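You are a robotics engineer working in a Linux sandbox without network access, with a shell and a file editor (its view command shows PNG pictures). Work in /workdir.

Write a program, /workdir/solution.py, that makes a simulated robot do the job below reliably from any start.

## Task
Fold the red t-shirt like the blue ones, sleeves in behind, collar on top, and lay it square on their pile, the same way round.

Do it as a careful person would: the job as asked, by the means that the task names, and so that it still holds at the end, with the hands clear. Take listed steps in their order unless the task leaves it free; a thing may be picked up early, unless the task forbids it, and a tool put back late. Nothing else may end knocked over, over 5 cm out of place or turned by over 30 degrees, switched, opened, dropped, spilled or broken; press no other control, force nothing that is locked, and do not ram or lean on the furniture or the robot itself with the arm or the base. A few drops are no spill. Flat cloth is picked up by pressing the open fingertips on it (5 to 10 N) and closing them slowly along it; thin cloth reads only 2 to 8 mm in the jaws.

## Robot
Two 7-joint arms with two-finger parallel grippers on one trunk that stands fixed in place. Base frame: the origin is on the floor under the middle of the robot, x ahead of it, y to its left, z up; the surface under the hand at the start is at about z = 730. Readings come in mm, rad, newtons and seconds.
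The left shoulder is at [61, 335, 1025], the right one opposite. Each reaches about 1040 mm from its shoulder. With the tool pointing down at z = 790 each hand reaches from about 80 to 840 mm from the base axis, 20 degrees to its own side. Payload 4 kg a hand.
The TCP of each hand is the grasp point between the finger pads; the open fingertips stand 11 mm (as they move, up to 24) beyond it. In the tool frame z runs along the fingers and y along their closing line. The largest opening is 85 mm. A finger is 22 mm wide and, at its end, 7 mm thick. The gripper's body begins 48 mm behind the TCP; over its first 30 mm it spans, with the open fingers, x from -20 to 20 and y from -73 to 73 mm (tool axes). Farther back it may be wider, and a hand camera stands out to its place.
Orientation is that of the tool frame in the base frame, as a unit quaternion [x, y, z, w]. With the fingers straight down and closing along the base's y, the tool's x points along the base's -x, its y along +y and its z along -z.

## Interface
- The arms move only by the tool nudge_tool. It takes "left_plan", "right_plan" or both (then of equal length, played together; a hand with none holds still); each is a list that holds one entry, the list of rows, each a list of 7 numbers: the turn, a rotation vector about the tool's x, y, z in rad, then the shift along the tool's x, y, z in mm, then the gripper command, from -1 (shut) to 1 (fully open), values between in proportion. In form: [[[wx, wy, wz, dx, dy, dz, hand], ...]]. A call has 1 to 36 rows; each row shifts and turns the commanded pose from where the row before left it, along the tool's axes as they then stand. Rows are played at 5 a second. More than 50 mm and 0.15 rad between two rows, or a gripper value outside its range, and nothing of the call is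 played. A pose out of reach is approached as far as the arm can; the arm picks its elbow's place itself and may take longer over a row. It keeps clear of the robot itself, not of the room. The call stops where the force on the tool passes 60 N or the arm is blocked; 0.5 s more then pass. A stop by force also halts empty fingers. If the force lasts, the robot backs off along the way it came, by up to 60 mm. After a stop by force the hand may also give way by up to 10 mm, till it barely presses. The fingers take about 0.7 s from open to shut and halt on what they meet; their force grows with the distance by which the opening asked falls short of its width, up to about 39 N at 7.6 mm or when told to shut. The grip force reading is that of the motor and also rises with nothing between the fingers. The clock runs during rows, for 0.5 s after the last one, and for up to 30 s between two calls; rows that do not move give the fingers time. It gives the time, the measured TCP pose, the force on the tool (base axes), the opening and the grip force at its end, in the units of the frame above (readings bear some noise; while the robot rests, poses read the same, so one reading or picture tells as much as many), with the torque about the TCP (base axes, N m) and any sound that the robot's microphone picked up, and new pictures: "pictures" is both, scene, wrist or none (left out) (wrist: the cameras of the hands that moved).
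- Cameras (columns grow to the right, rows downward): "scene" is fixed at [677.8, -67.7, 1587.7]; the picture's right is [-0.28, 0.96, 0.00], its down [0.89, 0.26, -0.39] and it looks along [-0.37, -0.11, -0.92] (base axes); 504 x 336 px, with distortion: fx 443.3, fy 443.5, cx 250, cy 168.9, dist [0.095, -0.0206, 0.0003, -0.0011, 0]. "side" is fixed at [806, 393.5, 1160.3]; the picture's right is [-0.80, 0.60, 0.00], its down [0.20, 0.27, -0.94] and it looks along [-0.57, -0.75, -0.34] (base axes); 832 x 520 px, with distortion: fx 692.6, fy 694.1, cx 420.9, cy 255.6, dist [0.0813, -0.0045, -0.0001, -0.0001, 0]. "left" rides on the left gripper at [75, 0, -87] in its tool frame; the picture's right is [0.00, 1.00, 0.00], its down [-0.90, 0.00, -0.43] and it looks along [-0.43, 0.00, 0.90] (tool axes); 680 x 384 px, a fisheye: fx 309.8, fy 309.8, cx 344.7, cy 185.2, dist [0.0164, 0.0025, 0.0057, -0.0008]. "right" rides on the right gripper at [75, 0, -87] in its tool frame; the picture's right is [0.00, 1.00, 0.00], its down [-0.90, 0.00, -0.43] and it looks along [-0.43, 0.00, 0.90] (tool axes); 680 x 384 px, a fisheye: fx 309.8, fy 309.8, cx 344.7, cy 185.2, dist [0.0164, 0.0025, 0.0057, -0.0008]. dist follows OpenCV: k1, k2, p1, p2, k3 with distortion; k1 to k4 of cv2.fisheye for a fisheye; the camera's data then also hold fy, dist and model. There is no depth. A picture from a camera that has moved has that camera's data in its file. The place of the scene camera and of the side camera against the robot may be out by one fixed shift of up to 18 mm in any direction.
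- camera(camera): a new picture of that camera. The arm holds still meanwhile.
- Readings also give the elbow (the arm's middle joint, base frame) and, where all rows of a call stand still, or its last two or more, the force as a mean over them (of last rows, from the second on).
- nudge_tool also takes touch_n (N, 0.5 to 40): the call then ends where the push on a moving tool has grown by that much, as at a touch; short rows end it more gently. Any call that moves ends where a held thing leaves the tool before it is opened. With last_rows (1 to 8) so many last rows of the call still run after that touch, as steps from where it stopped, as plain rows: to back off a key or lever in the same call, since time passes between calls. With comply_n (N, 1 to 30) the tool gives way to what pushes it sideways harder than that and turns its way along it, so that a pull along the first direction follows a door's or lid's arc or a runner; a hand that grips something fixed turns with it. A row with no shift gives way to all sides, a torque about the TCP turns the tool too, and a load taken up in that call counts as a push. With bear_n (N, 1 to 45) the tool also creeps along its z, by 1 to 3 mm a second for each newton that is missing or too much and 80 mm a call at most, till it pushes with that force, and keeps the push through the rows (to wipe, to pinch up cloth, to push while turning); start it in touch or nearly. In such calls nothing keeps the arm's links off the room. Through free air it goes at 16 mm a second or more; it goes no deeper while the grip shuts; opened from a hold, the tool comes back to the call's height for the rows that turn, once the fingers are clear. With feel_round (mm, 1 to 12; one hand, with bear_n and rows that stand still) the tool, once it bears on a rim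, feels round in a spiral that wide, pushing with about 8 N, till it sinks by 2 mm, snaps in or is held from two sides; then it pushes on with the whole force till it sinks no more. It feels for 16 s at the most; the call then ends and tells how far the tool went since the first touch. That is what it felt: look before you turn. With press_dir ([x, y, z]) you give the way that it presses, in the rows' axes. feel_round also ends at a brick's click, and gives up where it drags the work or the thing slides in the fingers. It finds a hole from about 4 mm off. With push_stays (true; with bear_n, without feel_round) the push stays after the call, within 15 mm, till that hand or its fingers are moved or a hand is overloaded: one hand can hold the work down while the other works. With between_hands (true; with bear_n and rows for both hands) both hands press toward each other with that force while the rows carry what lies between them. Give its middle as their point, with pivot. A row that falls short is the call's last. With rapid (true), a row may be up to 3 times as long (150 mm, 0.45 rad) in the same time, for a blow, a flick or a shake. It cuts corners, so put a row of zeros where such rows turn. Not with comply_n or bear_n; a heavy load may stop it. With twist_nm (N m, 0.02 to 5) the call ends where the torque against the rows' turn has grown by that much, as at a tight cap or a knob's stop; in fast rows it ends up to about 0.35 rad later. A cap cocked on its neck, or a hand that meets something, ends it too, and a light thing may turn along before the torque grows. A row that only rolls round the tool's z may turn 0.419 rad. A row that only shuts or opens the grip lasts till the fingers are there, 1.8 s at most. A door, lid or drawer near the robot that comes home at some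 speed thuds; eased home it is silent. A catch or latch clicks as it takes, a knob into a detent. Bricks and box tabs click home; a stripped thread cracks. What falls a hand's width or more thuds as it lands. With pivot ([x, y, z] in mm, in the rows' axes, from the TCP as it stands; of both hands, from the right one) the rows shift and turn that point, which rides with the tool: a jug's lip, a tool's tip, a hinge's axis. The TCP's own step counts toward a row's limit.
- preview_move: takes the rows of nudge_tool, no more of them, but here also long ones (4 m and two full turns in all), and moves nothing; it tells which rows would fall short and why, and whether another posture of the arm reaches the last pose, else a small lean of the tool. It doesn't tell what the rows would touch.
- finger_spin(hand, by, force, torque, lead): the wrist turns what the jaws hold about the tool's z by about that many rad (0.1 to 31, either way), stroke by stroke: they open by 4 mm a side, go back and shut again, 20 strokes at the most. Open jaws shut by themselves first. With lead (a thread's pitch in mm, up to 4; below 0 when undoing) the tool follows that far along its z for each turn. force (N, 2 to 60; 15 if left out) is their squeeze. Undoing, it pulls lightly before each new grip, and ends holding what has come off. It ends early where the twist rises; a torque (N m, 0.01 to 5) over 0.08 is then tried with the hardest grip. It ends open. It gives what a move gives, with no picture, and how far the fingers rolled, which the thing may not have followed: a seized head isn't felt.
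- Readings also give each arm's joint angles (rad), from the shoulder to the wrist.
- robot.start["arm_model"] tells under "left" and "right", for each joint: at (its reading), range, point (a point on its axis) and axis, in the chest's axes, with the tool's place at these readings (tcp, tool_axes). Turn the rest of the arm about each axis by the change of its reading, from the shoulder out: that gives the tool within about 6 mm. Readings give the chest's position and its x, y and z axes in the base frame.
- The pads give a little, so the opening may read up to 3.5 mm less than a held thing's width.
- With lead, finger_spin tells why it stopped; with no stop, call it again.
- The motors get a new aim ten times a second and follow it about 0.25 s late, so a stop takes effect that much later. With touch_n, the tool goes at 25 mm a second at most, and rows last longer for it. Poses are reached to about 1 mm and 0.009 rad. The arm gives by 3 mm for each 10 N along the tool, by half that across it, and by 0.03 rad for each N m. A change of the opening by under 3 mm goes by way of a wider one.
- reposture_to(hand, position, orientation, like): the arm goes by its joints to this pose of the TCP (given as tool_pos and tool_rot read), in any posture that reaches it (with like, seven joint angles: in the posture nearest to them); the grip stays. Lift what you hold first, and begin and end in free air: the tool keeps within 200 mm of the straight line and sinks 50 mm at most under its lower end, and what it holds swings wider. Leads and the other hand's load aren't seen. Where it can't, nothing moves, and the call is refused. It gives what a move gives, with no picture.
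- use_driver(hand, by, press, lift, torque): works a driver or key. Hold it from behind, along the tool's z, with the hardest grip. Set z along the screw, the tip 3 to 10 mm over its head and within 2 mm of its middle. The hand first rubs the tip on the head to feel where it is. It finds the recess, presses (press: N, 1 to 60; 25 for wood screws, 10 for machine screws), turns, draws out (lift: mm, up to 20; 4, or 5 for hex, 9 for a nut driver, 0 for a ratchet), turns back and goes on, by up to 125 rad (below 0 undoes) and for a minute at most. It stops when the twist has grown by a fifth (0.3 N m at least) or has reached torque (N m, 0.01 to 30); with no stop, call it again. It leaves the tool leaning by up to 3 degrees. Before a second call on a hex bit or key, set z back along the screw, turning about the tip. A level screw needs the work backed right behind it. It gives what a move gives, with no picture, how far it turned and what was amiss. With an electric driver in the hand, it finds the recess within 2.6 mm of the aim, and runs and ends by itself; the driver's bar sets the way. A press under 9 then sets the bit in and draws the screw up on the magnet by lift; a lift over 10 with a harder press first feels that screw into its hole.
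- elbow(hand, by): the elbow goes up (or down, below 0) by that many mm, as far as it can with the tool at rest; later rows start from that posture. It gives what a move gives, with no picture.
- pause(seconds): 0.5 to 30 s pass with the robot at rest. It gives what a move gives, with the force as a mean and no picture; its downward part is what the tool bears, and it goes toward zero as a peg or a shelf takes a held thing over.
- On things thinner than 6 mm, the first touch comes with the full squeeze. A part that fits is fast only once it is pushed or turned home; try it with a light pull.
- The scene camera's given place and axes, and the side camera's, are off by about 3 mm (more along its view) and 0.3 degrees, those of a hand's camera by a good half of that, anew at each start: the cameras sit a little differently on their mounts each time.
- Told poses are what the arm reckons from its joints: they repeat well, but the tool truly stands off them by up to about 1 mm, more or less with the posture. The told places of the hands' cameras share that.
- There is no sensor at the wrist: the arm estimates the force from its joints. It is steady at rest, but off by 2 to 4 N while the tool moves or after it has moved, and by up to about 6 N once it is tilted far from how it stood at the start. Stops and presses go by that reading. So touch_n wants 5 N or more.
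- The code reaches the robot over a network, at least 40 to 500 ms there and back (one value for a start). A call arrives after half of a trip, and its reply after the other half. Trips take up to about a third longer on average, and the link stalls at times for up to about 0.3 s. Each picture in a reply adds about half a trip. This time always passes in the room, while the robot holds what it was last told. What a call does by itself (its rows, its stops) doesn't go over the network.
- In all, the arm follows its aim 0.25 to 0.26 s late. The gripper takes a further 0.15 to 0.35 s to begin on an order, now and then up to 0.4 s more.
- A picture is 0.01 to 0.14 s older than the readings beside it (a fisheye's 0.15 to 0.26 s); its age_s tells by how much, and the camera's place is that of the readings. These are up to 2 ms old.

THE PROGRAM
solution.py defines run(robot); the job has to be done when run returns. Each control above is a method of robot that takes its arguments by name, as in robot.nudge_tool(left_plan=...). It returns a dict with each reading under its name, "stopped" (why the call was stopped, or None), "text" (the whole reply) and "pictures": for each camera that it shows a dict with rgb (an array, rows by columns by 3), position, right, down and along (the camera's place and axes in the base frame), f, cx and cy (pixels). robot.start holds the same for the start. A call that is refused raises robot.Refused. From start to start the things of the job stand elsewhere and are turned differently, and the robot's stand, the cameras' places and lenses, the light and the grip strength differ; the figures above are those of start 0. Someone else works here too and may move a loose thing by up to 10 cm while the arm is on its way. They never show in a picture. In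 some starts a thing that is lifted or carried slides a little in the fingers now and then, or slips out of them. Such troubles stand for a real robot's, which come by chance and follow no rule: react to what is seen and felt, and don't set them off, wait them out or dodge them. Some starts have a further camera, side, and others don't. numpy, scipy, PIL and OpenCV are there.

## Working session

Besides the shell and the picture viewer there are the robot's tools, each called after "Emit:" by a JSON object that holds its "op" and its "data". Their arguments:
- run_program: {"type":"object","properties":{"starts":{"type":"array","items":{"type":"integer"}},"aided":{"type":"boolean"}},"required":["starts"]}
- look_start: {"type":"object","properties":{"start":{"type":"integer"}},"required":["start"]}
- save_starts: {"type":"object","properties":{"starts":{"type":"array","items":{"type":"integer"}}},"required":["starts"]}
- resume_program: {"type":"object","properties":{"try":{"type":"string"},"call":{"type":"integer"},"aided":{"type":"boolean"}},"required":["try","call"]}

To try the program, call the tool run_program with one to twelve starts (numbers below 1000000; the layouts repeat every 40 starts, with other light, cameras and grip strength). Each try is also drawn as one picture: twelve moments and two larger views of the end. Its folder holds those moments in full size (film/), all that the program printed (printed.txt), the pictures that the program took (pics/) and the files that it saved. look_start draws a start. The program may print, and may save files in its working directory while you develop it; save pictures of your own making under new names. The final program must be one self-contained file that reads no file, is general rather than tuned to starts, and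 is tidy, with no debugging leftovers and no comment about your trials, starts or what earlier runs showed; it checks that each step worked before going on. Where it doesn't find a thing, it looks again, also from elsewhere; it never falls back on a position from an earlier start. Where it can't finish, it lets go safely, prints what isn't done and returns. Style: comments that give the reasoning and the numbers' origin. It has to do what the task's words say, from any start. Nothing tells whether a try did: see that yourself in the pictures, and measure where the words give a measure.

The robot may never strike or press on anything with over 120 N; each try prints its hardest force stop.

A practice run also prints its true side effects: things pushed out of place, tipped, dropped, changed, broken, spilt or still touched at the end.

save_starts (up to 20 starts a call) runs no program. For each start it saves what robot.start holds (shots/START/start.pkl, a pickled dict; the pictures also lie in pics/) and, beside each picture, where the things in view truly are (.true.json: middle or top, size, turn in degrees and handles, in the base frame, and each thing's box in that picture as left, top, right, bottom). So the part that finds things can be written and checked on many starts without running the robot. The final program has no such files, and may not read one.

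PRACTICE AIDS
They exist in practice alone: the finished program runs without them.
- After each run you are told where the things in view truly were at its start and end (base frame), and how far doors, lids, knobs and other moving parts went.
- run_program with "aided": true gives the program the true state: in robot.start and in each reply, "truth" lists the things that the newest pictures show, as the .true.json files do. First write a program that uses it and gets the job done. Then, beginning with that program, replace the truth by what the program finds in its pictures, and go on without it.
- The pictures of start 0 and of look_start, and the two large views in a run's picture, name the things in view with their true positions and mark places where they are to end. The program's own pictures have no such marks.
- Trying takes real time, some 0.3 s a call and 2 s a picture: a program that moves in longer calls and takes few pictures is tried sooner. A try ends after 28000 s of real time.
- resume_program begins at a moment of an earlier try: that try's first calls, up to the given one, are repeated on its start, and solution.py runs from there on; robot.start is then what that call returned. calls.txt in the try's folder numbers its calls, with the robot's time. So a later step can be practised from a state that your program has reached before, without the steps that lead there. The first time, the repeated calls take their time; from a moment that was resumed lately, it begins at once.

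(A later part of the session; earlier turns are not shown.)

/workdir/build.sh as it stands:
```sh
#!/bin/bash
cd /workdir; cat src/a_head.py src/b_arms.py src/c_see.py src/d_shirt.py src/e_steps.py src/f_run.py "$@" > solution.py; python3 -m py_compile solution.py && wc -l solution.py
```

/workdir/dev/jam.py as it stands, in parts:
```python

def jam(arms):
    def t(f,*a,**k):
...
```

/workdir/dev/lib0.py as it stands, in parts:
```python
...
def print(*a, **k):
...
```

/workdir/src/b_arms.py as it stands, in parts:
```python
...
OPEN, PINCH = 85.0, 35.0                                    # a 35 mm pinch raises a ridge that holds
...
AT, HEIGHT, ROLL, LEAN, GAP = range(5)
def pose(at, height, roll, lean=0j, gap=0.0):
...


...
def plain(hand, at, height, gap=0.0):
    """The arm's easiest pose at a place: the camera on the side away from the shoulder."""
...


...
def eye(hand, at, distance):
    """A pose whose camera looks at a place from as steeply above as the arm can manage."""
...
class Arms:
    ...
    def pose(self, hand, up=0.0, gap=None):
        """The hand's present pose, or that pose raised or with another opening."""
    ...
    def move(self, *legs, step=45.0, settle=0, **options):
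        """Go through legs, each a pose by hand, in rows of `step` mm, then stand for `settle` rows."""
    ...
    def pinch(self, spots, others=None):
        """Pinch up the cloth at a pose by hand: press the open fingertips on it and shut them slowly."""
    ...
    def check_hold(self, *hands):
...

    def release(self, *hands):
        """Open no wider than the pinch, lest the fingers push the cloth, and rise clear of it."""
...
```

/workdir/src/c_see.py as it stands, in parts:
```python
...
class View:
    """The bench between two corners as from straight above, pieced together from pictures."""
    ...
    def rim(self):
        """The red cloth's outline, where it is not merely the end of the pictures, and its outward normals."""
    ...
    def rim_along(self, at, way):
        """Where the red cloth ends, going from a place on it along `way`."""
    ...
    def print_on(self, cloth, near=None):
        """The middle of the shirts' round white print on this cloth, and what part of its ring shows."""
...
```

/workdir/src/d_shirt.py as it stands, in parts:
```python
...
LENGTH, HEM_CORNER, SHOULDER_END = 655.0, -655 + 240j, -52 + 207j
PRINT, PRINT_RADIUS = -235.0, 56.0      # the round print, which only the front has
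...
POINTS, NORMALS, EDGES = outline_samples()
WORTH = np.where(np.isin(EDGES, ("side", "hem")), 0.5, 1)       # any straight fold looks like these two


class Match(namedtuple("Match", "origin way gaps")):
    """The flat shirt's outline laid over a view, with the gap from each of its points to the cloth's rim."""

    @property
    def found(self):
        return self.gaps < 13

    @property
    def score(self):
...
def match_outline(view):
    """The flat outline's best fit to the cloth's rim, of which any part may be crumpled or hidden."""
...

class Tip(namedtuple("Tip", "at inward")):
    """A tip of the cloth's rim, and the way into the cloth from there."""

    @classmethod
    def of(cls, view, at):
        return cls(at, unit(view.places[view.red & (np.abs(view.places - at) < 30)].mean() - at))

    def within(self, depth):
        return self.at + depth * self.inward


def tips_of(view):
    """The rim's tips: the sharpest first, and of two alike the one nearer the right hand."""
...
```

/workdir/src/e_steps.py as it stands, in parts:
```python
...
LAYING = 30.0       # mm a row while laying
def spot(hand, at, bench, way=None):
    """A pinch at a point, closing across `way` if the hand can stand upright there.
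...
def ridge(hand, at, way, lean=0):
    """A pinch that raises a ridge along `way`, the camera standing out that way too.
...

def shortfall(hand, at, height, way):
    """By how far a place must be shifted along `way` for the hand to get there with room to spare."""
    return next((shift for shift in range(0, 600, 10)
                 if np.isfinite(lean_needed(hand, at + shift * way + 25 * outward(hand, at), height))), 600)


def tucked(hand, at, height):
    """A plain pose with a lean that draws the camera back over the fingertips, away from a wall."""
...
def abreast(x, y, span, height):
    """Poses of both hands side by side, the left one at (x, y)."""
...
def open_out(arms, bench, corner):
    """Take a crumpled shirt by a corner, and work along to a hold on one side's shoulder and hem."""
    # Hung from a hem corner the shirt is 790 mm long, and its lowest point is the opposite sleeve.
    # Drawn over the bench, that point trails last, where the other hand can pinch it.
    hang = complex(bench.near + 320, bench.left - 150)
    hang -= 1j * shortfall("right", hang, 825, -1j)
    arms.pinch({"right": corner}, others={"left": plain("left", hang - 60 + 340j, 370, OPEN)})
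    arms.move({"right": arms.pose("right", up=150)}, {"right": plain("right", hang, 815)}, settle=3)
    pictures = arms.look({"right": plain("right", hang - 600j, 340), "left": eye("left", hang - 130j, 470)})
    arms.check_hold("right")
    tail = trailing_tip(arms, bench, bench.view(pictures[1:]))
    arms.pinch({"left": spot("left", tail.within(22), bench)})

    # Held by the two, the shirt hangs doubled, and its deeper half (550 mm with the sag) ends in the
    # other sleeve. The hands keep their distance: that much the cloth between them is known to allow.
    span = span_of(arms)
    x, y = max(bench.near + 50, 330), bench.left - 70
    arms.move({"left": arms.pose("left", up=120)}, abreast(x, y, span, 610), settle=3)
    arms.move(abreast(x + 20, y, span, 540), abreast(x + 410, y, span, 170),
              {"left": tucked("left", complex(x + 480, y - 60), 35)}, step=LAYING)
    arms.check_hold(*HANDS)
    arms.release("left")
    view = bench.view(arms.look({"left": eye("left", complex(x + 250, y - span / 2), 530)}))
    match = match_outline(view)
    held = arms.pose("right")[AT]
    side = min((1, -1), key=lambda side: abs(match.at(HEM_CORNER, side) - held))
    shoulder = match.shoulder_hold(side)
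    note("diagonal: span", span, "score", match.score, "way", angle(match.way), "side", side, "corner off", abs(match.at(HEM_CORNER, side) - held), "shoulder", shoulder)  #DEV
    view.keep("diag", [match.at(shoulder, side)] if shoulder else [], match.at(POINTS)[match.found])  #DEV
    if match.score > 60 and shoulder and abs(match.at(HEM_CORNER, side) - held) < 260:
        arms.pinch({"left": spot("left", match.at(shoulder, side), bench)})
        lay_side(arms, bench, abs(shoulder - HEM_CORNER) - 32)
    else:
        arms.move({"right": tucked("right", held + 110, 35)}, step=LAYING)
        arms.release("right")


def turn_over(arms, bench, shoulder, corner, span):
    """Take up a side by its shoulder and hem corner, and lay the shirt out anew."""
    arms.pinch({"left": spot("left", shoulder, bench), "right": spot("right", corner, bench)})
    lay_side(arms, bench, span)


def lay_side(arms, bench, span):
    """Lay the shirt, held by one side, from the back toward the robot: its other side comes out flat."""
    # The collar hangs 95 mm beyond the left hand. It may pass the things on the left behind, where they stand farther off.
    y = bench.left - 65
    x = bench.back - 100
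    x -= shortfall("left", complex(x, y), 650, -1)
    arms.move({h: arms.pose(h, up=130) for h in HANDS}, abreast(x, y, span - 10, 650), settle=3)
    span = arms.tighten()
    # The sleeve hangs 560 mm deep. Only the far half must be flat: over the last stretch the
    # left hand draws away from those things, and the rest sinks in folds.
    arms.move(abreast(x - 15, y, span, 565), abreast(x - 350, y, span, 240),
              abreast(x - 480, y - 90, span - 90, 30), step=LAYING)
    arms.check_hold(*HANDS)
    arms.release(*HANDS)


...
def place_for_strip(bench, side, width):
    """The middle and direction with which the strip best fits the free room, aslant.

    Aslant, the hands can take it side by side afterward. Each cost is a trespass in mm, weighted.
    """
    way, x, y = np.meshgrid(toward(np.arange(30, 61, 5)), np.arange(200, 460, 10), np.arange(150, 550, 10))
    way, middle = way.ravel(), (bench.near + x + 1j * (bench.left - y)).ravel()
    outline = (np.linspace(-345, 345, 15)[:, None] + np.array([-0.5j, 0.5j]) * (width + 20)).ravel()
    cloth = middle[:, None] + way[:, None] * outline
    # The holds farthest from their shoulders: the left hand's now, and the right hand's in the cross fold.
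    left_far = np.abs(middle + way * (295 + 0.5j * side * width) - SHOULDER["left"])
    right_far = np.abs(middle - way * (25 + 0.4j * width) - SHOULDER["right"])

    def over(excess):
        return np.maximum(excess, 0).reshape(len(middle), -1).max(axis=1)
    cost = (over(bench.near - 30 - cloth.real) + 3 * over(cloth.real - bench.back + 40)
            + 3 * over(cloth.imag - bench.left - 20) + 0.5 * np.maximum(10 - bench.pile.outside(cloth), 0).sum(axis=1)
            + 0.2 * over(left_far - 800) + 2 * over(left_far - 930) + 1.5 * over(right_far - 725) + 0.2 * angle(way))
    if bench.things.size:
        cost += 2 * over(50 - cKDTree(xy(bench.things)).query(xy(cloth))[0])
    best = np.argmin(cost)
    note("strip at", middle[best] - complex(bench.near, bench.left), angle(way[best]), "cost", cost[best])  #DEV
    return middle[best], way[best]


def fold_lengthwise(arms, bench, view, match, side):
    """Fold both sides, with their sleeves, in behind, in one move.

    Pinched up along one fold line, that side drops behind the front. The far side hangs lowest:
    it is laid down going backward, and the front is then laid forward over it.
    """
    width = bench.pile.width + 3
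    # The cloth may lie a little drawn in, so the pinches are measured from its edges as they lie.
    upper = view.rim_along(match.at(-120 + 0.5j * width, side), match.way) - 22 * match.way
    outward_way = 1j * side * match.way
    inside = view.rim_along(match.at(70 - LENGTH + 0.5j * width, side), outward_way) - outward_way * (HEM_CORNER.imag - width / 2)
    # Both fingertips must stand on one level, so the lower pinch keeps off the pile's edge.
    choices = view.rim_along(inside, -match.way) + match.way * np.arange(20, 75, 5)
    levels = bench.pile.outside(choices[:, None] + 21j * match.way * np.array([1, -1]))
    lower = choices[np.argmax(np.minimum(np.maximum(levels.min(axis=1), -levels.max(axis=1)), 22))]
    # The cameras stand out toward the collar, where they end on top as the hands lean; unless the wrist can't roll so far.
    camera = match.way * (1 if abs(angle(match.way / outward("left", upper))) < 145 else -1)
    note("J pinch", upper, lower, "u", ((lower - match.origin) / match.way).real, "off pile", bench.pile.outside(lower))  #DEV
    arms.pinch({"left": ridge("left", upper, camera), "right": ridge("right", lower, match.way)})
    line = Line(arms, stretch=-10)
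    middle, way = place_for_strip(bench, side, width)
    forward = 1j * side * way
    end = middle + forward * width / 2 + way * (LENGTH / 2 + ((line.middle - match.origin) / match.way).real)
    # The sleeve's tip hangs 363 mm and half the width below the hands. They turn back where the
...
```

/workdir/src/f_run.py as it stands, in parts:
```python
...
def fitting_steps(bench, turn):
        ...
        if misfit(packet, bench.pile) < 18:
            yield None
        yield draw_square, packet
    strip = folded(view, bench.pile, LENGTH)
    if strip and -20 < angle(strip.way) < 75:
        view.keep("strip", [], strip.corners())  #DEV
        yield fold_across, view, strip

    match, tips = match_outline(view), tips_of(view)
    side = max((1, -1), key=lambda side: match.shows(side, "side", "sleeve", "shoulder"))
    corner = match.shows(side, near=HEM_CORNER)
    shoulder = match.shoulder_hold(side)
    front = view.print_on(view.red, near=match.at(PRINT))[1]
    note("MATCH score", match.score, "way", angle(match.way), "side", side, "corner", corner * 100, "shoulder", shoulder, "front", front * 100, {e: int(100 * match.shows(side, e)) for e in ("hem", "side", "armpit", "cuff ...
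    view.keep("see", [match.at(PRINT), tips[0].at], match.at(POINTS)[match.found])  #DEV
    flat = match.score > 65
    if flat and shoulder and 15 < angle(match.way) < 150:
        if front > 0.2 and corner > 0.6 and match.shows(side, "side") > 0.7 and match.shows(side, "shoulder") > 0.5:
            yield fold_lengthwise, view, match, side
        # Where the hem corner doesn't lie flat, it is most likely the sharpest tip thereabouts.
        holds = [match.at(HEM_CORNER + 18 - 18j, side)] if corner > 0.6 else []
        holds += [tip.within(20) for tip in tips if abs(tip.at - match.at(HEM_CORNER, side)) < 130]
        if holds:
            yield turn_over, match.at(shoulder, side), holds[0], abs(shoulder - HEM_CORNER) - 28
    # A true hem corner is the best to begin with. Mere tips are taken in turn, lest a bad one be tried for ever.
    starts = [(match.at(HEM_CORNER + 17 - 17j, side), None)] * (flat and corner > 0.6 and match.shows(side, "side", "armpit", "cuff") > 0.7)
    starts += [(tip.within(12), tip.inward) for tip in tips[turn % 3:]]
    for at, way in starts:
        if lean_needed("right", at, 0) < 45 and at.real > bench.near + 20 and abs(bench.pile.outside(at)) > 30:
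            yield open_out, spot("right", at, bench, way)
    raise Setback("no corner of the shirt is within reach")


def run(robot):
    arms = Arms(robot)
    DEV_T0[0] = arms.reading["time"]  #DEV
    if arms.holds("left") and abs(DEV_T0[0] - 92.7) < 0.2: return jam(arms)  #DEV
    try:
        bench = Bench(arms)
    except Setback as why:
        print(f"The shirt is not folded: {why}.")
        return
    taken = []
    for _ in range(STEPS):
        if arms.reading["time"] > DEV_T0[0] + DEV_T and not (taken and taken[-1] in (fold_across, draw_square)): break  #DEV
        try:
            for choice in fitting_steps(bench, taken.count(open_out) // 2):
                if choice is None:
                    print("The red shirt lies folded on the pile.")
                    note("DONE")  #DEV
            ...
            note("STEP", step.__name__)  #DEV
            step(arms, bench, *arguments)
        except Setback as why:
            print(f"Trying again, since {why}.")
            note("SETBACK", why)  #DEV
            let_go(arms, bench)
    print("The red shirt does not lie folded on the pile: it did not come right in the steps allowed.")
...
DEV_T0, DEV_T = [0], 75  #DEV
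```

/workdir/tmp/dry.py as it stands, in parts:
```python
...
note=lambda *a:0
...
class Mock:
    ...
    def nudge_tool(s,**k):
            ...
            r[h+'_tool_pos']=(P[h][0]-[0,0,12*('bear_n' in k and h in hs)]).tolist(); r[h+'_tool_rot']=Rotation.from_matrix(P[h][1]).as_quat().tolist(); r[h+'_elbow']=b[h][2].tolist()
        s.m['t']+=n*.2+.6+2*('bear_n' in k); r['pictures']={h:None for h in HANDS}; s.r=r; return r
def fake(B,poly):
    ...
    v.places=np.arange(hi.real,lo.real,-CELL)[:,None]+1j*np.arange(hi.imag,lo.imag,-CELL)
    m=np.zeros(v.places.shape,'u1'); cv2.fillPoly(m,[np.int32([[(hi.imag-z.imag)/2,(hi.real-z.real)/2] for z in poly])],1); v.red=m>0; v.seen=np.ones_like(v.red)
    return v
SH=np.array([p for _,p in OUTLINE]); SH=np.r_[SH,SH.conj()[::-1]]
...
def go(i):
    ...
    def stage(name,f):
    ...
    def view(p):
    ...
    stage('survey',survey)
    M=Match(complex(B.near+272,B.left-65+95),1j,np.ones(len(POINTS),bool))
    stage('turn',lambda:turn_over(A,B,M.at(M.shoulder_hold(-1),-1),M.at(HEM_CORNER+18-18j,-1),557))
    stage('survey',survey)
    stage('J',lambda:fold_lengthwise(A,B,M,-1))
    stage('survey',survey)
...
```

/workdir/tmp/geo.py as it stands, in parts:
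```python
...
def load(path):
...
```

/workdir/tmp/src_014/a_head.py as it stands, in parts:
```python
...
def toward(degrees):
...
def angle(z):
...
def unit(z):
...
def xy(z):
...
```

```bash
cd /workdir && python3 - <<'EOF'
def sub(f,a,b):
    s=open(f).read(); assert s.count(a)==1,(f,a,s.count(a)); open(f,'w').write(s.replace(a,b))
D='src/d_shirt.py'
s=open(D).read()
i,j=s.index('class Match('),s.index('class Tip(')
s=s[:i]+'''def own_points(side):
    """The outline's points, mirrored so that those of the left (1) or right (-1) side have a positive imaginary part."""
    return POINTS if side > 0 else POINTS.conj()


class Match(namedtuple("Match", "origin way gaps")):
    """The flat shirt's outline laid over a view, with the gap from each of its points to the cloth's rim."""

    @property
    def score(self):
        """One side lying flat from the neck to the hem scores about 100."""
        return WORTH @ np.clip((26 - self.gaps) / 18, 0, 1)

    def at(self, own, side=1):
        """The place of a point of the shirt, on its side to the left (1) or right (-1) of `way`."""
        return self.origin + self.way * (own if side > 0 else np.conj(own))

    def shows(self, side, *edges):
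        """The part of these edges that lies about flat."""
        return np.mean(self.gaps[np.isin(EDGES, edges) & (own_points(side).imag > 0)] < 26)

    def shoulder_hold(self, side):
        """The own point, as near the shoulder's end as the edge lies flat, to take this side up by; or None."""
        own = own_points(side)
        edge = np.flatnonzero(np.isin(EDGES, ("sleeve", "shoulder")) & (own.imag > 0))
        flat = edge[np.convolve(self.gaps[edge] < 14, np.ones(7), "same") > 5.5]
        if not flat.size:
            return None
        best = flat[np.argmin(np.abs(own[flat] - SHOULDER_END))] % (len(POINTS) // 2)
        return POINTS[best] - 20 * NORMALS[best]


class Rim:
    """The cloth's rim in a view. Any part of it may be a fold instead of an edge of the shirt."""

    def __init__(self, view):
        self.view = view
        self.points, self.normals = view.rim()
        self.tree = cKDTree(np.c_[xy(self.points), 25 * xy(self.normals)])

    def fit(self, origin, way, part=True, within=(40, 40, 30, 30, 24, 24, 24)):
        """Draw the outline, or a part of it, onto the rim by least squares, heeding ever nearer points only."""
        for bound in within:
            points, facing = origin + way * POINTS, way * NORMALS
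            gaps, nearest = self.tree.query(np.c_[xy(points), 25 * xy(facing)])
            found = (gaps < bound) & part
            if found.sum() < 8:
                break
            points, facing = points[found], facing[found]
            centre = points.mean()
            effect = np.c_[xy(facing), ((points - centre).conj() * facing).imag / 200]
            error = ((self.points[nearest[found]] - points) * facing.conj()).real
            dx, dy, arc = np.linalg.solve(effect.T @ effect + 0.3 * np.eye(3), effect.T @ error)
            turn = np.exp(1j * arc / 200)
            origin, way = centre + (origin - centre) * turn + complex(dx, dy), way * turn
        return Match(origin, way, gaps)

    def match(self):
        """The whole outline's best fit."""
        # Each pair of a rim point and an outline point votes for a turn and a place of the shirt's middle.
        way = self.normals[::4, None] / NORMALS
        middle = self.points[::4, None] - way * (POINTS + LENGTH / 2)
        votes = np.stack([angle(way) / 6, middle.real / 24, middle.imag / 24], -1).reshape(-1, 3).round()
        guesses, counts = np.unique(votes, axis=0, return_counts=True)
        matches = [self.fit(24 * complex(x, y) + toward(6 * turn) * LENGTH / 2, toward(6 * turn))
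                   for turn, x, y in guesses[np.argsort(-counts)[:120]]]
        # Crumpled cloth draws in, so little of it lies outside the true outline; and a print shows where that has it.
        cloth = self.view.places[self.view.red][::37]
        mark, shows = self.view.print_on(self.view.red)

        def merit(match):
            own = (cloth - match.origin) / match.way
            nearest = np.abs(own[:, None] - POINTS).argmin(axis=1)
            outside = np.mean(((own - POINTS[nearest]) / NORMALS[nearest]).real > 25)
            return match.score - 80 * outside + 25 * (shows > 0.4 and abs(match.at(PRINT) - mark) < 50)
        return max(matches, key=merit)

    def hem_corner(self, match, side):
        """A fit to one hem corner alone, as the cloth may lie a little askew; None if that doesn't lie flat."""
        far = np.abs(own_points(side) - HEM_CORNER)
        corner = self.fit(match.origin, match.way, far < 220, (70, 50, 30, 22, 16, 16))
        flat = min(np.mean(corner.gaps[(far < 130) & (EDGES == edge)] < 14) for edge in ("hem", "side"))
        note("   corner flat", flat * 100, "off", abs(corner.at(HEM_CORNER, side) - match.at(HEM_CORNER, side)), "turn", angle(corner.way / match.way))  #DEV
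        return corner if flat > 0.6 and abs(corner.at(HEM_CORNER, side) - match.at(HEM_CORNER, side)) < 75 else None


'''+s[j:]
open(D,'w').write(s)
E='src/e_steps.py'
sub(E,'match = match_outline(view)','match = Rim(view).match()')
sub(E,'match.at(POINTS)[match.found]','match.at(POINTS)[match.gaps < 14]')
sub(E,'view, match, side):\n    """Fold both','view, match, corner, side):\n    """Fold both')
sub(E,'''    # The cloth may lie a little drawn in, so the pinches are measured from its edges as they lie.
''','''    # The cloth may lie a little drawn in, so the upper pinch is measured from the shoulder's edge as it lies.
''')
sub(E,'''    outward_way = 1j * side * match.way
    inside = view.rim_along(match.at(70 - LENGTH + 0.5j * width, side), outward_way) - outward_way * (HEM_CORNER.imag - width / 2)
''','')
sub(E,'view.rim_along(inside, -match.way) + match.way * np.arange(20, 75, 5)','corner.at(np.arange(20, 75, 5) - LENGTH + 0.5j * width, side)')
F='src/f_run.py'
sub(F,'''    match, tips = match_outline(view), tips_of(view)
''','''    rim = Rim(view)
    match, tips = rim.match(), tips_of(view)
''')
sub(F,'corner = match.shows(side, near=HEM_CORNER)','corner = rim.hem_corner(match, side)')
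sub(F,'"corner", corner * 100','"corner", 100 * bool(corner)')
sub(F,'match.at(POINTS)[match.found]','match.at(POINTS)[match.gaps < 14]')
sub(F,'flat = match.score > 65','flat = match.score > 70')
sub(F,'''front > 0.2 and corner > 0.6 and match.shows(side, "side") > 0.7 and match.shows(side, "shoulder") > 0.5:''','''front > 0.2 and corner and match.shows(side, "shoulder") > 0.5:''')
sub(F,'view, match, side','view, match, corner, side')
sub(F,'[match.at(HEM_CORNER + 18 - 18j, side)] if corner > 0.6 else []','[corner.at(HEM_CORNER + 18 - 18j, side)] if corner else []')
sub(F,'''[(match.at(HEM_CORNER + 17 - 17j, side), None)] * (flat and corner > 0.6 and match.shows(side, "side", "armpit", "cuff") > 0.7)''','''[(corner.at(HEM_CORNER + 17 - 17j, side), None)] if flat and corner and match.shows(side, "armpit", "cuff") > 0.7 else []''')
sub('tmp/dry.py','v.seen=np.ones_like(v.red)','v.seen=np.ones_like(v.red); v.print_on=lambda *a,**k:(0j,0)')
sub('tmp/dry.py','np.ones(len(POINTS),bool))','np.zeros(len(POINTS)))')
sub('tmp/dry.py','fold_lengthwise(A,B,M,-1)','fold_lengthwise(A,B,fake(B,M.at(SH)),M,M,-1)')
sub('tmp/dry.py',"s.m['t']+=n*.2","if n==4: r['right_ft_force']=[r['right_ft_force'][0]+1.5,r['right_ft_force'][1]+2,0]\n        s.m['t']+=n*.2")
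EOF
./build.sh dev/jam.py; cat > tmp/m4.py <<'EOF'
exec(open('/workdir/tmp/see.py').read())
import pickle,time
S=pickle.load(open('/workdir/tmp/set.pkl','rb'))
ims=[]; NN=[]; note=lambda *a:NN.append(a)
for s in S:
    v=View.__new__(View); v.__dict__=s['view']; t=s['truth'][:,0]+1j*s['truth'][:,1]; n=int(s['call'][1:])
    if s['kind']=='M' and v.red.sum()*4>110000:
        r=Rim(v); m=r.match(); side = max((1, -1), key=lambda side: m.shows(side, "side", "sleeve", "shoulder"))
        front = v.print_on(v.red, near=m.at(PRINT))[1]; c=r.hem_corner(m,side)
        if m.score>70: print(s['d'],s['call'],'score %.0f way %.0f front %.2f'%(m.score,angle(m.way),front),'flat %.0f off %.0f turn %.0f'%NN[-1][1::2],'true corner %.0f sleeve %.0f'%(abs((c or m).at(HEM_CORNER,side)-t[:2]).min(),abs(m.at(-145+363j,side)-t[2:4]).min()),[int(100*m.shows(side,e)) for e in('hem','side','armpit','cuff','sleeve','shoulder','neck')],'C' if c else '','J' if front>.2 and c and m.shows(side,'shoulder')>.5 else '')
EOF
python3 tmp/m4.py; python3 tmp/dry.py 2>&1 | tail -15
```

```text
1081 solution.py
013_start0 #25 score 116 way 87 front 0.99 flat 19 off 30 turn 9 true corner 74 sleeve 11 [100, 90, 100, 100, 100, 100, 100]  
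013_start0 #33 score 80 way -151 front 0.00 flat 69 off 3 turn 1 true corner 590 sleeve 465 [100, 100, 0, 0, 47, 100, 100] C 
013_start0 #47 score 70 way 84 front 0.00 flat 0 off 0 turn 0 true corner 547 sleeve 341 [0, 20, 0, 100, 100, 100, 100]  
013_start4 #54 score 96 way 95 front 0.00 flat 0 off 8 turn 2 true corner 77 sleeve 36 [0, 86, 83, 88, 100, 100, 100]  
013_start7 #23 score 101 way 142 front 0.96 flat 56 off 65 turn 8 true corner 100 sleeve 25 [0, 84, 100, 100, 100, 100, 100]  
013_start7 #27 score 101 way 142 front 0.97 flat 50 off 65 turn 7 true corner 100 sleeve 25 [0, 84, 100, 100, 100, 100, 100]  
013_start7 #31 score 102 way 142 front 0.97 flat 50 off 65 turn 7 true corner 100 sleeve 25 [0, 84, 100, 100, 100, 100, 100]  
013_start8 #45 score 73 way -87 front 0.00 flat 100 off 8 turn -3 true corner 1 sleeve 591 [100, 100, 0, 0, 0, 0, 0] C 
013_start10 #25 score 95 way 83 front 0.89 flat 6 off 57 turn 10 true corner 84 sleeve 12 [50, 57, 100, 100, 100, 100, 100]  
013_start10 #56 score 111 way 92 front 0.64 flat 62 off 41 turn 6 true corner 40 sleeve 11 [53, 72, 100, 100, 100, 100, 100] C J
013_start17 #22 score 88 way 96 front 0.00 flat 50 off 73 turn 3 true corner 91 sleeve 28 [0, 80, 100, 100, 100, 100, 100]  
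013_start19 #25 score 113 way 96 front 0.98 flat 94 off 52 turn -4 true corner 21 sleeve 12 [83, 32, 100, 100, 100, 100, 100] C J
013_start19 #47 score 76 way 99 front 0.00 flat 69 off 100 turn 21 true corner 532 sleeve 185 [70, 26, 0, 100, 100, 100, 100]  
013_start20 #25 score 126 way 90 front 1.00 flat 100 off 5 turn 0 true corner 11 sleeve 27 [100, 100, 100, 100, 100, 100, 100] C J
013_start20 #32 score 113 way 89 front 1.00 flat 94 off 69 turn -11 true corner 65 sleeve 32 [76, 66, 100, 100, 100, 100, 100] C J
013_start26 #25 score 98 way 84 front 1.00 flat 25 off 92 turn 11 true corner 132 sleeve 15 [3, 74, 100, 100, 100, 100, 100]  
013_start26 #50 score 94 way 86 front 1.00 flat 75 off 110 turn 28 true corner 89 sleeve 20 [50, 56, 100, 100, 100, 100, 100]  
013_start34 #26 score 122 way 95 front 1.00 flat 88 off 13 turn 2 true corner 19 sleeve 21 [100, 100, 100, 88, 100, 100, 100] C J
014_start40 #23 score 90 way 134 front 1.00 flat 25 off 79 turn 20 true corner 124 sleeve 27 [0, 60, 83, 100, 100, 100, 100]  
014_start40 #52 score 101 way -141 front 1.00 flat 31 off 58 turn -5 true corner 72 sleeve 24 [0, 86, 100, 100, 100, 100, 100]  
014_start42 #25 score 110 way 90 front 0.72 flat 94 off 10 turn -0 true corner 25 sleeve 23 [100, 100, 100, 100, 100, 100, 100] C J
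014_start42 #32 score 81 way 123 front 0.00 flat 0 off 0 turn 0 true corner 429 sleeve 540 [0, 0, 0, 100, 100, 100, 100]  
014_start42 #47 score 75 way -87 front 0.04 flat 0 off 0 turn -0 true corner 578 sleeve 257 [0, 24, 0, 100, 100, 100, 100]  
014_start44 #25 score 117 way 87 front 0.63 flat 94 off 5 turn 2 true corner 26 sleeve 31 [100, 100, 100, 100, 100, 100, 100] C J
014_start44 #32 score 85 way 124 front 0.10 flat 0 off 0 turn 0 true corner 459 sleeve 521 [0, 0, 0, 88, 100, 100, 100]  
014_start44 #54 score 74 way -127 front 0.00 flat 0 off 0 turn -0 true corner 298 sleeve 289 [0, 14, 0, 100, 100, 100, 100]  
014_start46 #37 score 71 way -162 front 0.00 flat 0 off 0 turn -0 true corner 326 sleeve 334 [0, 0, 0, 100, 100, 100, 100]  
014_start46 #52 score 72 way 81 front 0.00 flat 75 off 58 turn 2 true corner 446 sleeve 294 [0, 50, 0, 100, 100, 100, 100] C 
014_start50 #27 score 109 way 86 front 1.00 flat 100 off 2 turn -1 true corner 23 sleeve 36 [100, 100, 100, 100, 100, 88, 80] C J
014_start50 #34 score 86 way 88 front 0.00 flat 100 off 28 turn -3 true corner 26 sleeve 77 [10, 98, 100, 66, 82, 100, 100] C 
014_start50 #41 score 76 way 97 front 0.00 flat 100 off 19 turn -9 true corner 63 sleeve 54 [73, 96, 16, 77, 60, 100, 100] C 
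014_start50 #55 score 74 way 99 front 0.00 flat 44 off 36 turn 1 true corner 536 sleeve 128 [0, 50, 0, 100, 100, 100, 100]  
014_start54 #22 score 103 way 131 front 0.51 flat 25 off 16 turn 4 true corner 36 sleeve 28 [20, 72, 0, 100, 100, 100, 100]  
014_start54 #29 score 98 way 87 front 0.89 flat 100 off 24 turn 3 true corner 20 sleeve 30 [73, 98, 100, 100, 100, 100, 100] C J
014_start59 #40 score 109 way -116 front 0.00 flat 6 off 150 turn -25 true corner 211 sleeve 17 [0, 26, 100, 100, 100, 100, 100]  
014_start60 #26 score 107 way 87 front 1.00 flat 100 off 12 turn -4 true corner 12 sleeve 32 [100, 100, 100, 100, 100, 94, 80] C J
014_start60 #33 score 106 way 92 front 0.00 flat 94 off 12 turn -4 true corner 25 sleeve 17 [63, 100, 100, 100, 100, 100, 100] C 
014_start66 #25 score 74 way 64 front 0.00 flat 0 off 180 turn -49 true corner 187 sleeve 25 [0, 52, 100, 100, 100, 100, 70]  
014_start66 #39 score 86 way -145 front 0.00 flat 0 off 27 turn -4 true corner 200 sleeve 48 [0, 38, 100, 100, 100, 100, 100]  
014_start66 #53 score 94 way -137 front 0.81 flat 31 off 95 turn -27 true corner 127 sleeve 13 [20, 64, 100, 100, 100, 100, 100]  
014_start74 #25 score 108 way 87 front 0.75 flat 94 off 14 turn -3 true corner 32 sleeve 28 [96, 98, 100, 100, 100, 100, 100] C J
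014_start74 #32 score 100 way 87 front 0.00 flat 100 off 27 turn -2 true corner 33 sleeve 39 [20, 96, 100, 94, 91, 100, 100] C 
014_start74 #56 score 80 way 89 front 0.26 flat 94 off 39 turn -1 true corner 52 sleeve 28 [0, 92, 83, 100, 100, 82, 0] C J
014_start77 #25 score 91 way 93 front 0.89 flat 88 off 35 turn 7 true corner 21 sleeve 21 [86, 48, 100, 100, 100, 94, 60] C J
014_start77 #32 score 117 way 89 front 0.00 flat 100 off 8 turn -0 true corner 18 sleeve 27 [100, 100, 100, 100, 100, 100, 100] C 
014_start77 #39 score 74 way 30 front 0.00 flat 0 off 86 turn -9 true corner 179 sleeve 342 [0, 30, 0, 100, 100, 100, 100]  
014_start77 #56 score 104 way 88 front 0.00 flat 100 off 14 turn 1 true corner 7 sleeve 28 [100, 100, 100, 100, 100, 100, 70] C 
5 [381, 520] cross  {'arm': 50, 'wall': 18, 'key': 182, 'table': 72, 'far': 714, 't': 30, 'roll': 0, 'lean': 57, 'front': 268}
18 [331, 470] cross  {'arm': 45, 'wall': 19, 'key': 187, 'table': 72, 'far': 710, 't': 30, 'roll': 0, 'lean': 47, 'front': 119}
[ 6. 69.  5. 27.  5. 30.  6. 29.  6. 15.]
```

```bash
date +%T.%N; sleep 6; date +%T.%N
```

```text
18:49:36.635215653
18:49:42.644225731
```

```bash
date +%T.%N; sleep 6; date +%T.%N
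```

```text
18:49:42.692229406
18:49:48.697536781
```

```bash
cd /workdir && python3 - <<'EOF'
def sub(f,a,b):
    s=open(f).read(); assert s.count(a)==1,(f,a,s.count(a)); open(f,'w').write(s.replace(a,b))
D='src/d_shirt.py'
sub(D,'''WORTH = np.where(np.isin(EDGES, ("side", "hem")), 0.5, 1)       # any straight fold looks like these two
''','''# Any straight fold looks like the side or the hem, but hardly anything like the notch of the armpit.
WORTH = np.select([np.isin(EDGES, ("side", "hem")), EDGES == "armpit"], [0.5, 3], 1)
''')
sub(D,'scores about 100','scores about 115')
sub(D,'flat > 0.6 and abs(corner.at(HEM_CORNER, side) - match.at(HEM_CORNER, side)) < 75','flat > 0.75 and abs(corner.at(HEM_CORNER, side) - match.at(HEM_CORNER, side)) < 58')
E='src/e_steps.py'
sub(E,'''def shortfall(''','''def on_one_level(bench, choices, way):
    """The first of these places for a ridge along `way` where the pile's edge doesn't lift one fingertip."""
    levels = bench.pile.outside(choices[:, None] + 21j * way * np.array([1, -1]))
    return choices[np.argmax(np.minimum(np.maximum(levels.min(axis=1), -levels.max(axis=1)), 22))]


def shortfall(''')
sub(E,'''    # Both fingertips must stand on one level, so the lower pinch keeps off the pile's edge.
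    choices = corner.at(np.arange(20, 75, 5) - LENGTH + 0.5j * width, side)
    levels = bench.pile.outside(choices[:, None] + 21j * match.way * np.array([1, -1]))
    lower = choices[np.argmax(np.minimum(np.maximum(levels.min(axis=1), -levels.max(axis=1)), 22))]
''','''    lower = on_one_level(bench, corner.at(np.arange(20, 75, 5) - LENGTH + 0.5j * width, side), match.way)
''')
sub(E,'''    arms.pinch({"right": corner}, others={"left": plain("left", hang - 60 + 340j, 370, OPEN)})''',
'''    aside = complex(hang.real - 60, max(hang.imag, corner[AT].imag) + 340)
    arms.pinch({"right": corner}, others={"left": plain("left", aside, 370, OPEN)})''')
sub(E,'''    arms.move(abreast(x + 20, y, span, 540), abreast(x + 410, y, span, 170),
              {"left": tucked("left", complex(x + 480, y - 60), 35)}, step=LAYING)
''','''    end = complex(x + 480, y - 60)
    arms.move(abreast(x + 20, y, span, 540), abreast(x + 410, y, span, 170), {"left": tucked("left", end, 25)}, step=LAYING)
''')
sub(E,'''    if match.score > 60 and shoulder and abs(match.at(HEM_CORNER, side) - held) < 260:''','''    if match.score > 65 and shoulder and abs(match.at(HEM_CORNER, side) - held) < 200:''')
sub(E,'''        arms.release("right")


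def turn_over(arms, bench, shoulder, corner, span):
    """Take up a side by its shoulder and hem corner, and lay the shirt out anew."""
    arms.pinch({"left": spot("left", shoulder, bench), "right": spot("right", corner, bench)})
    lay_side(arms, bench, span)
''','''        arms.release("right")
        pass_on(arms, bench, end)


def pass_on(arms, bench, tip):
    """Draw the tip that the left hand had out toward the right one, which begins anew with it.

    Having hung lowest, it is a hem corner, or else a sleeve: then a hem corner hangs lowest next time.
    """
    note("pass_on")  #DEV
    place = complex(max(bench.near + 70, 330), bench.left - 280)
    aside = plain("right", complex(400, min(place.imag - 380, -335)), 350, OPEN)
    arms.pinch({"left": spot("left", tip, bench)}, others={"right": aside})
    arms.move({"left": arms.pose("left", up=200)}, {"left": plain("left", place + 150 * unit(tip - place), 170)},
              {"left": plain("left", place, 15), "step": LAYING})
    arms.check_hold("left")
    arms.release("left")


def turn_over(arms, bench, shoulder, corner, span):
    """Take up a side by its shoulder and hem corner, and lay the shirt out anew."""
    arms.pinch({"left": spot("left", shoulder, bench), "right": corner})
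    lay_side(arms, bench, span)
''')
sub(E,'bench.left - 20)','bench.left - 45)')
F='src/f_run.py'
s=open(F).read()
i,j=s.index('    flat = match.score'),s.index('    # A true hem corner')
s=s[:i]+'''    flat = match.score > 75 and (match.shows(side, "armpit") > 0.5 or front > 0.4)
    if flat and shoulder and 15 < angle(match.way) < 150:
        if front > 0.2 and corner and match.shows(side, "shoulder") > 0.5:
            yield fold_lengthwise, view, match, corner, side
        # Where the hem corner doesn't lie flat, it is most likely the sharpest tip thereabouts.
        holds = [tip.within(20) for tip in tips if abs(tip.at - match.at(HEM_CORNER, side)) < 130]
        if corner:
            holds = [on_one_level(bench, corner.at(HEM_CORNER + np.arange(18, 70, 5) - 26j, side), match.way)]
        if holds:
            span = min(abs(shoulder - HEM_CORNER) - 28, abs(match.at(shoulder, side) - holds[0]))
            yield turn_over, match.at(shoulder, side), ridge("right", holds[0], match.way), span
'''+s[j:]
open(F,'w').write(s)
sub(F,''' if flat and corner and match.shows(side, "armpit", "cuff") > 0.7 else []''',''' if flat and corner else []''')
sub(F,'''    taken = []
''','''    taken, setbacks = [], 0
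''')
sub(F,'taken.count(open_out) // 2','setbacks')
sub(F,'''            step(arms, bench, *arguments)
        except Setback as why:
''','''            step(arms, bench, *arguments)
            setbacks = 0
        except Setback as why:
            setbacks += 1
''')
sub(F,'tips[turn % 3:]','tips[turn // 2 % 3:]')
sub(F,'''    if arms.holds("left") and abs(DEV_T0[0] - 92.7) < 0.2: return jam(arms)  #DEV
''','')
sub(F,'[0], 75','[0], 180')
sub('tmp/dry.py',"M.at(HEM_CORNER+18-18j,-1),557))","ridge('right',M.at(HEM_CORNER+18-26j,-1),1j),557))\n    stage('survey',survey)\n    stage('pass',lambda:pass_on(A,B,complex(max(B.near+50,330)+480,B.left-130)))")
EOF
./build.sh; python3 tmp/dry.py 2>&1 | tail -25; cat > tmp/m7.py <<'EOF'
exec(open('/workdir/tmp/see.py').read())
import pickle,time
for s in pickle.load(open('/workdir/tmp/set.pkl','rb')):
    v=View.__new__(View); v.__dict__=s['view']; t=s['truth'][:,0]+1j*s['truth'][:,1]
    if s['kind']=='d':
        m=Rim(v).match(); held=s['R']; side = min((1, -1), key=lambda side: abs(m.at(HEM_CORNER, side) - held))
        off=abs(m.at(HEM_CORNER, side) - held)
        if off<300: print(s['d'],s['call'],'score %.0f way %.0f off %.0f'%(m.score,angle(m.way),off),'R-hem %.0f sleeve %.0f'%(abs(held-t[:2]).min(),abs(m.at(-145+363j,side)-t[2:4]).min()),m.shoulder_hold(side),[int(100*m.shows(side,e)) for e in('armpit','cuff','sleeve','shoulder','neck')])
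EOF
python3 tmp/m7.py
```

```text
1086 solution.py
5 [381, 520] cross  {'arm': 48, 'wall': 17, 'key': 177, 'table': 72, 'far': 715, 't': 30, 'roll': 0, 'lean': 57, 'front': 256}
18 [331, 470] cross  {'arm': 45, 'wall': 18, 'key': 181, 'table': 72, 'far': 714, 't': 30, 'roll': 0, 'lean': 47, 'front': 119}
[ 6. 69.  5. 30.  5. 14.  5. 30.  6. 29.  6. 15.]
013_start0 #18 score 87 way 148 off 238 R-hem 28 sleeve 159 (-71.20067861451146+200.1500135015496j) [0, 0, 39, 100, 100]
013_start0 #43 score 69 way 87 off 209 R-hem 590 sleeve 335 (-71.20067861451146+200.1500135015496j) [0, 100, 86, 100, 100]
013_start0 #57 score 129 way 133 off 137 R-hem 26 sleeve 26 (-71.20067861451146+200.1500135015496j) [100, 100, 100, 100, 100]
013_start4 #18 score 42 way 128 off 286 R-hem 26 sleeve 228 (-123.7658960058158+288.3239265450279j) [0, 77, 73, 41, 100]
013_start4 #32 score 64 way 92 off 174 R-hem 560 sleeve 294 (-71.20067861451146+200.1500135015496j) [0, 94, 95, 100, 100]
013_start4 #47 score 139 way 137 off 55 R-hem 34 sleeve 26 (-71.20067861451146+200.1500135015496j) [100, 100, 100, 100, 100]
013_start6 #30 score 59 way 45 off 157 R-hem 26 sleeve 468 None [0, 0, 0, 0, 0]
013_start7 #18 score 77 way 137 off 168 R-hem 31 sleeve 32 (-71.20067861451146+200.1500135015496j) [33, 94, 100, 100, 100]
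013_start10 #18 score 90 way 132 off 169 R-hem 22 sleeve 39 (-71.20067861451146+200.1500135015496j) [50, 100, 100, 100, 100]
013_start10 #35 score 65 way 93 off 162 R-hem 481 sleeve 306 (-71.20067861451146+200.1500135015496j) [0, 100, 100, 100, 100]
013_start10 #49 score 116 way 136 off 132 R-hem 16 sleeve 34 (-71.20067861451146+200.1500135015496j) [83, 100, 100, 100, 100]
013_start14 #39 score 49 way 43 off 136 R-hem 20 sleeve 467 None [0, 0, 0, 0, 0]
013_start17 #18 score 93 way 94 off 249 R-hem 16 sleeve 368 None [0, 0, 0, 0, 80]
013_start19 #18 score 91 way 131 off 106 R-hem 12 sleeve 32 (-71.20067861451146+200.1500135015496j) [0, 100, 100, 100, 40]
013_start19 #43 score 65 way 95 off 131 R-hem 505 sleeve 192 (-71.20067861451146+200.1500135015496j) [0, 100, 100, 100, 80]
013_start19 #57 score 111 way 133 off 110 R-hem 15 sleeve 26 (-71.20067861451146+200.1500135015496j) [100, 100, 100, 100, 90]
013_start20 #18 score 99 way 131 off 99 R-hem 15 sleeve 42 (-71.20067861451146+200.1500135015496j) [50, 100, 100, 100, 100]
013_start20 #56 score 125 way 116 off 154 R-hem 74 sleeve 19 (-71.20067861451146+200.1500135015496j) [100, 100, 100, 100, 50]
013_start26 #18 score 109 way 149 off 202 R-hem 33 sleeve 35 (-71.20067861451146+200.1500135015496j) [0, 100, 100, 100, 100]
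013_start26 #42 score 78 way 152 off 186 R-hem 32 sleeve 142 (-71.20067861451146+200.1500135015496j) [0, 0, 47, 100, 100]
013_start26 #60 score 75 way 153 off 256 R-hem 11 sleeve 268 (-41.49081020979136+127.43439296604853j) [0, 0, 0, 70, 100]
013_start34 #18 score 87 way 131 off 159 R-hem 16 sleeve 42 (-71.20067861451146+200.1500135015496j) [66, 94, 95, 100, 100]
013_start34 #45 score 77 way 124 off 199 R-hem 65 sleeve 41 (-71.20067861451146+200.1500135015496j) [0, 94, 95, 100, 100]
014_start40 #19 score 91 way 132 off 147 R-hem 16 sleeve 36 (-71.20067861451146+200.1500135015496j) [100, 88, 86, 100, 100]
014_start42 #18 score 93 way 122 off 91 R-hem 18 sleeve 29 (-71.20067861451146+200.1500135015496j) [0, 100, 100, 100, 100]
014_start42 #57 score 84 way 136 off 254 R-hem 35 sleeve 523 (-71.20067861451146+200.1500135015496j) [0, 100, 100, 100, 100]
014_start44 #18 score 94 way 126 off 106 R-hem 10 sleeve 48 (-71.20067861451146+200.1500135015496j) [0, 88, 91, 100, 100]
014_start44 #49 score 66 way 82 off 229 R-hem 540 sleeve 437 None [0, 0, 0, 23, 100]
014_start46 #18 score 73 way 69 off 194 R-hem 82 sleeve 477 None [0, 0, 0, 0, 0]
014_start46 #47 score 64 way 81 off 232 R-hem 512 sleeve 294 (-95.46154817972885+240.84566567546264j) [0, 100, 91, 82, 100]
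014_start46 #62 score 121 way 141 off 133 R-hem 13 sleeve 42 (-71.20067861451146+200.1500135015496j) [100, 100, 100, 100, 100]
014_start50 #19 score 114 way 131 off 100 R-hem 15 sleeve 46 (-71.20067861451146+200.1500135015496j) [100, 94, 95, 100, 100]
014_start50 #51 score 74 way 98 off 122 R-hem 476 sleeve 126 (-71.20067861451146+200.1500135015496j) [0, 100, 100, 100, 100]
014_start54 #18 score 77 way 127 off 95 R-hem 9 sleeve 42 (-71.20067861451146+200.1500135015496j) [0, 94, 100, 100, 100]
014_start57 #18 score 86 way 130 off 148 R-hem 18 sleeve 36 (-71.20067861451146+200.1500135015496j) [83, 94, 91, 100, 100]
014_start59 #18 score 60 way 91 off 190 R-hem 38 sleeve 39 (-103.54850470146799+254.410883066767j) [100, 88, 73, 0, 20]
014_start60 #19 score 87 way 128 off 105 R-hem 18 sleeve 32 (-71.20067861451146+200.1500135015496j) [50, 100, 100, 100, 100]
014_start66 #18 score 59 way 43 off 246 R-hem 34 sleeve 547 None [0, 0, 0, 0, 0]
014_start66 #63 score 74 way 151 off 276 R-hem 277 sleeve 247 (-71.20067861451146+200.1500135015496j) [0, 100, 100, 100, 10]
014_start74 #18 score 110 way 131 off 113 R-hem 6 sleeve 41 (-71.20067861451146+200.1500135015496j) [50, 100, 100, 100, 100]
014_start74 #49 score 100 way 117 off 92 R-hem 9 sleeve 22 (-71.20067861451146+200.1500135015496j) [100, 100, 100, 100, 100]
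014_start77 #18 score 97 way 124 off 81 R-hem 23 sleeve 37 (-71.20067861451146+200.1500135015496j) [0, 100, 100, 100, 100]
014_start77 #49 score 79 way 121 off 101 R-hem 16 sleeve 36 (-71.20067861451146+200.1500135015496j) [0, 94, 91, 94, 100]
```

```bash
cd /workdir && python3 - <<'EOF'
def sub(f,a,b):
    s=open(f).read(); assert s.count(a)==1,(f,a,s.count(a)); open(f,'w').write(s.replace(a,b))
E='src/e_steps.py'
sub(E,'''    if match.score > 65 and shoulder and abs(match.at(HEM_CORNER, side) - held) < 200:''','''    # If the right hand has a hem corner, the body runs 40 degrees off the fold, and that side's sleeve lies flat.
    as_meant = abs(angle(match.way) - 130) < 22 and abs(match.at(HEM_CORNER, side) - held) < 210
    if as_meant and shoulder and match.score > 70 and match.shows(side, "cuff") > 0.5:''')
EOF
./build.sh; python3 tmp/dry.py 1 3 2>&1 | tail -5; python3 -m pyflakes solution.py 2>/dev/null | head
```

```text
1088 solution.py
[ 5. 70.  5. 30.  5. 14.  5. 30.  6. 30.  6. 14.]
```

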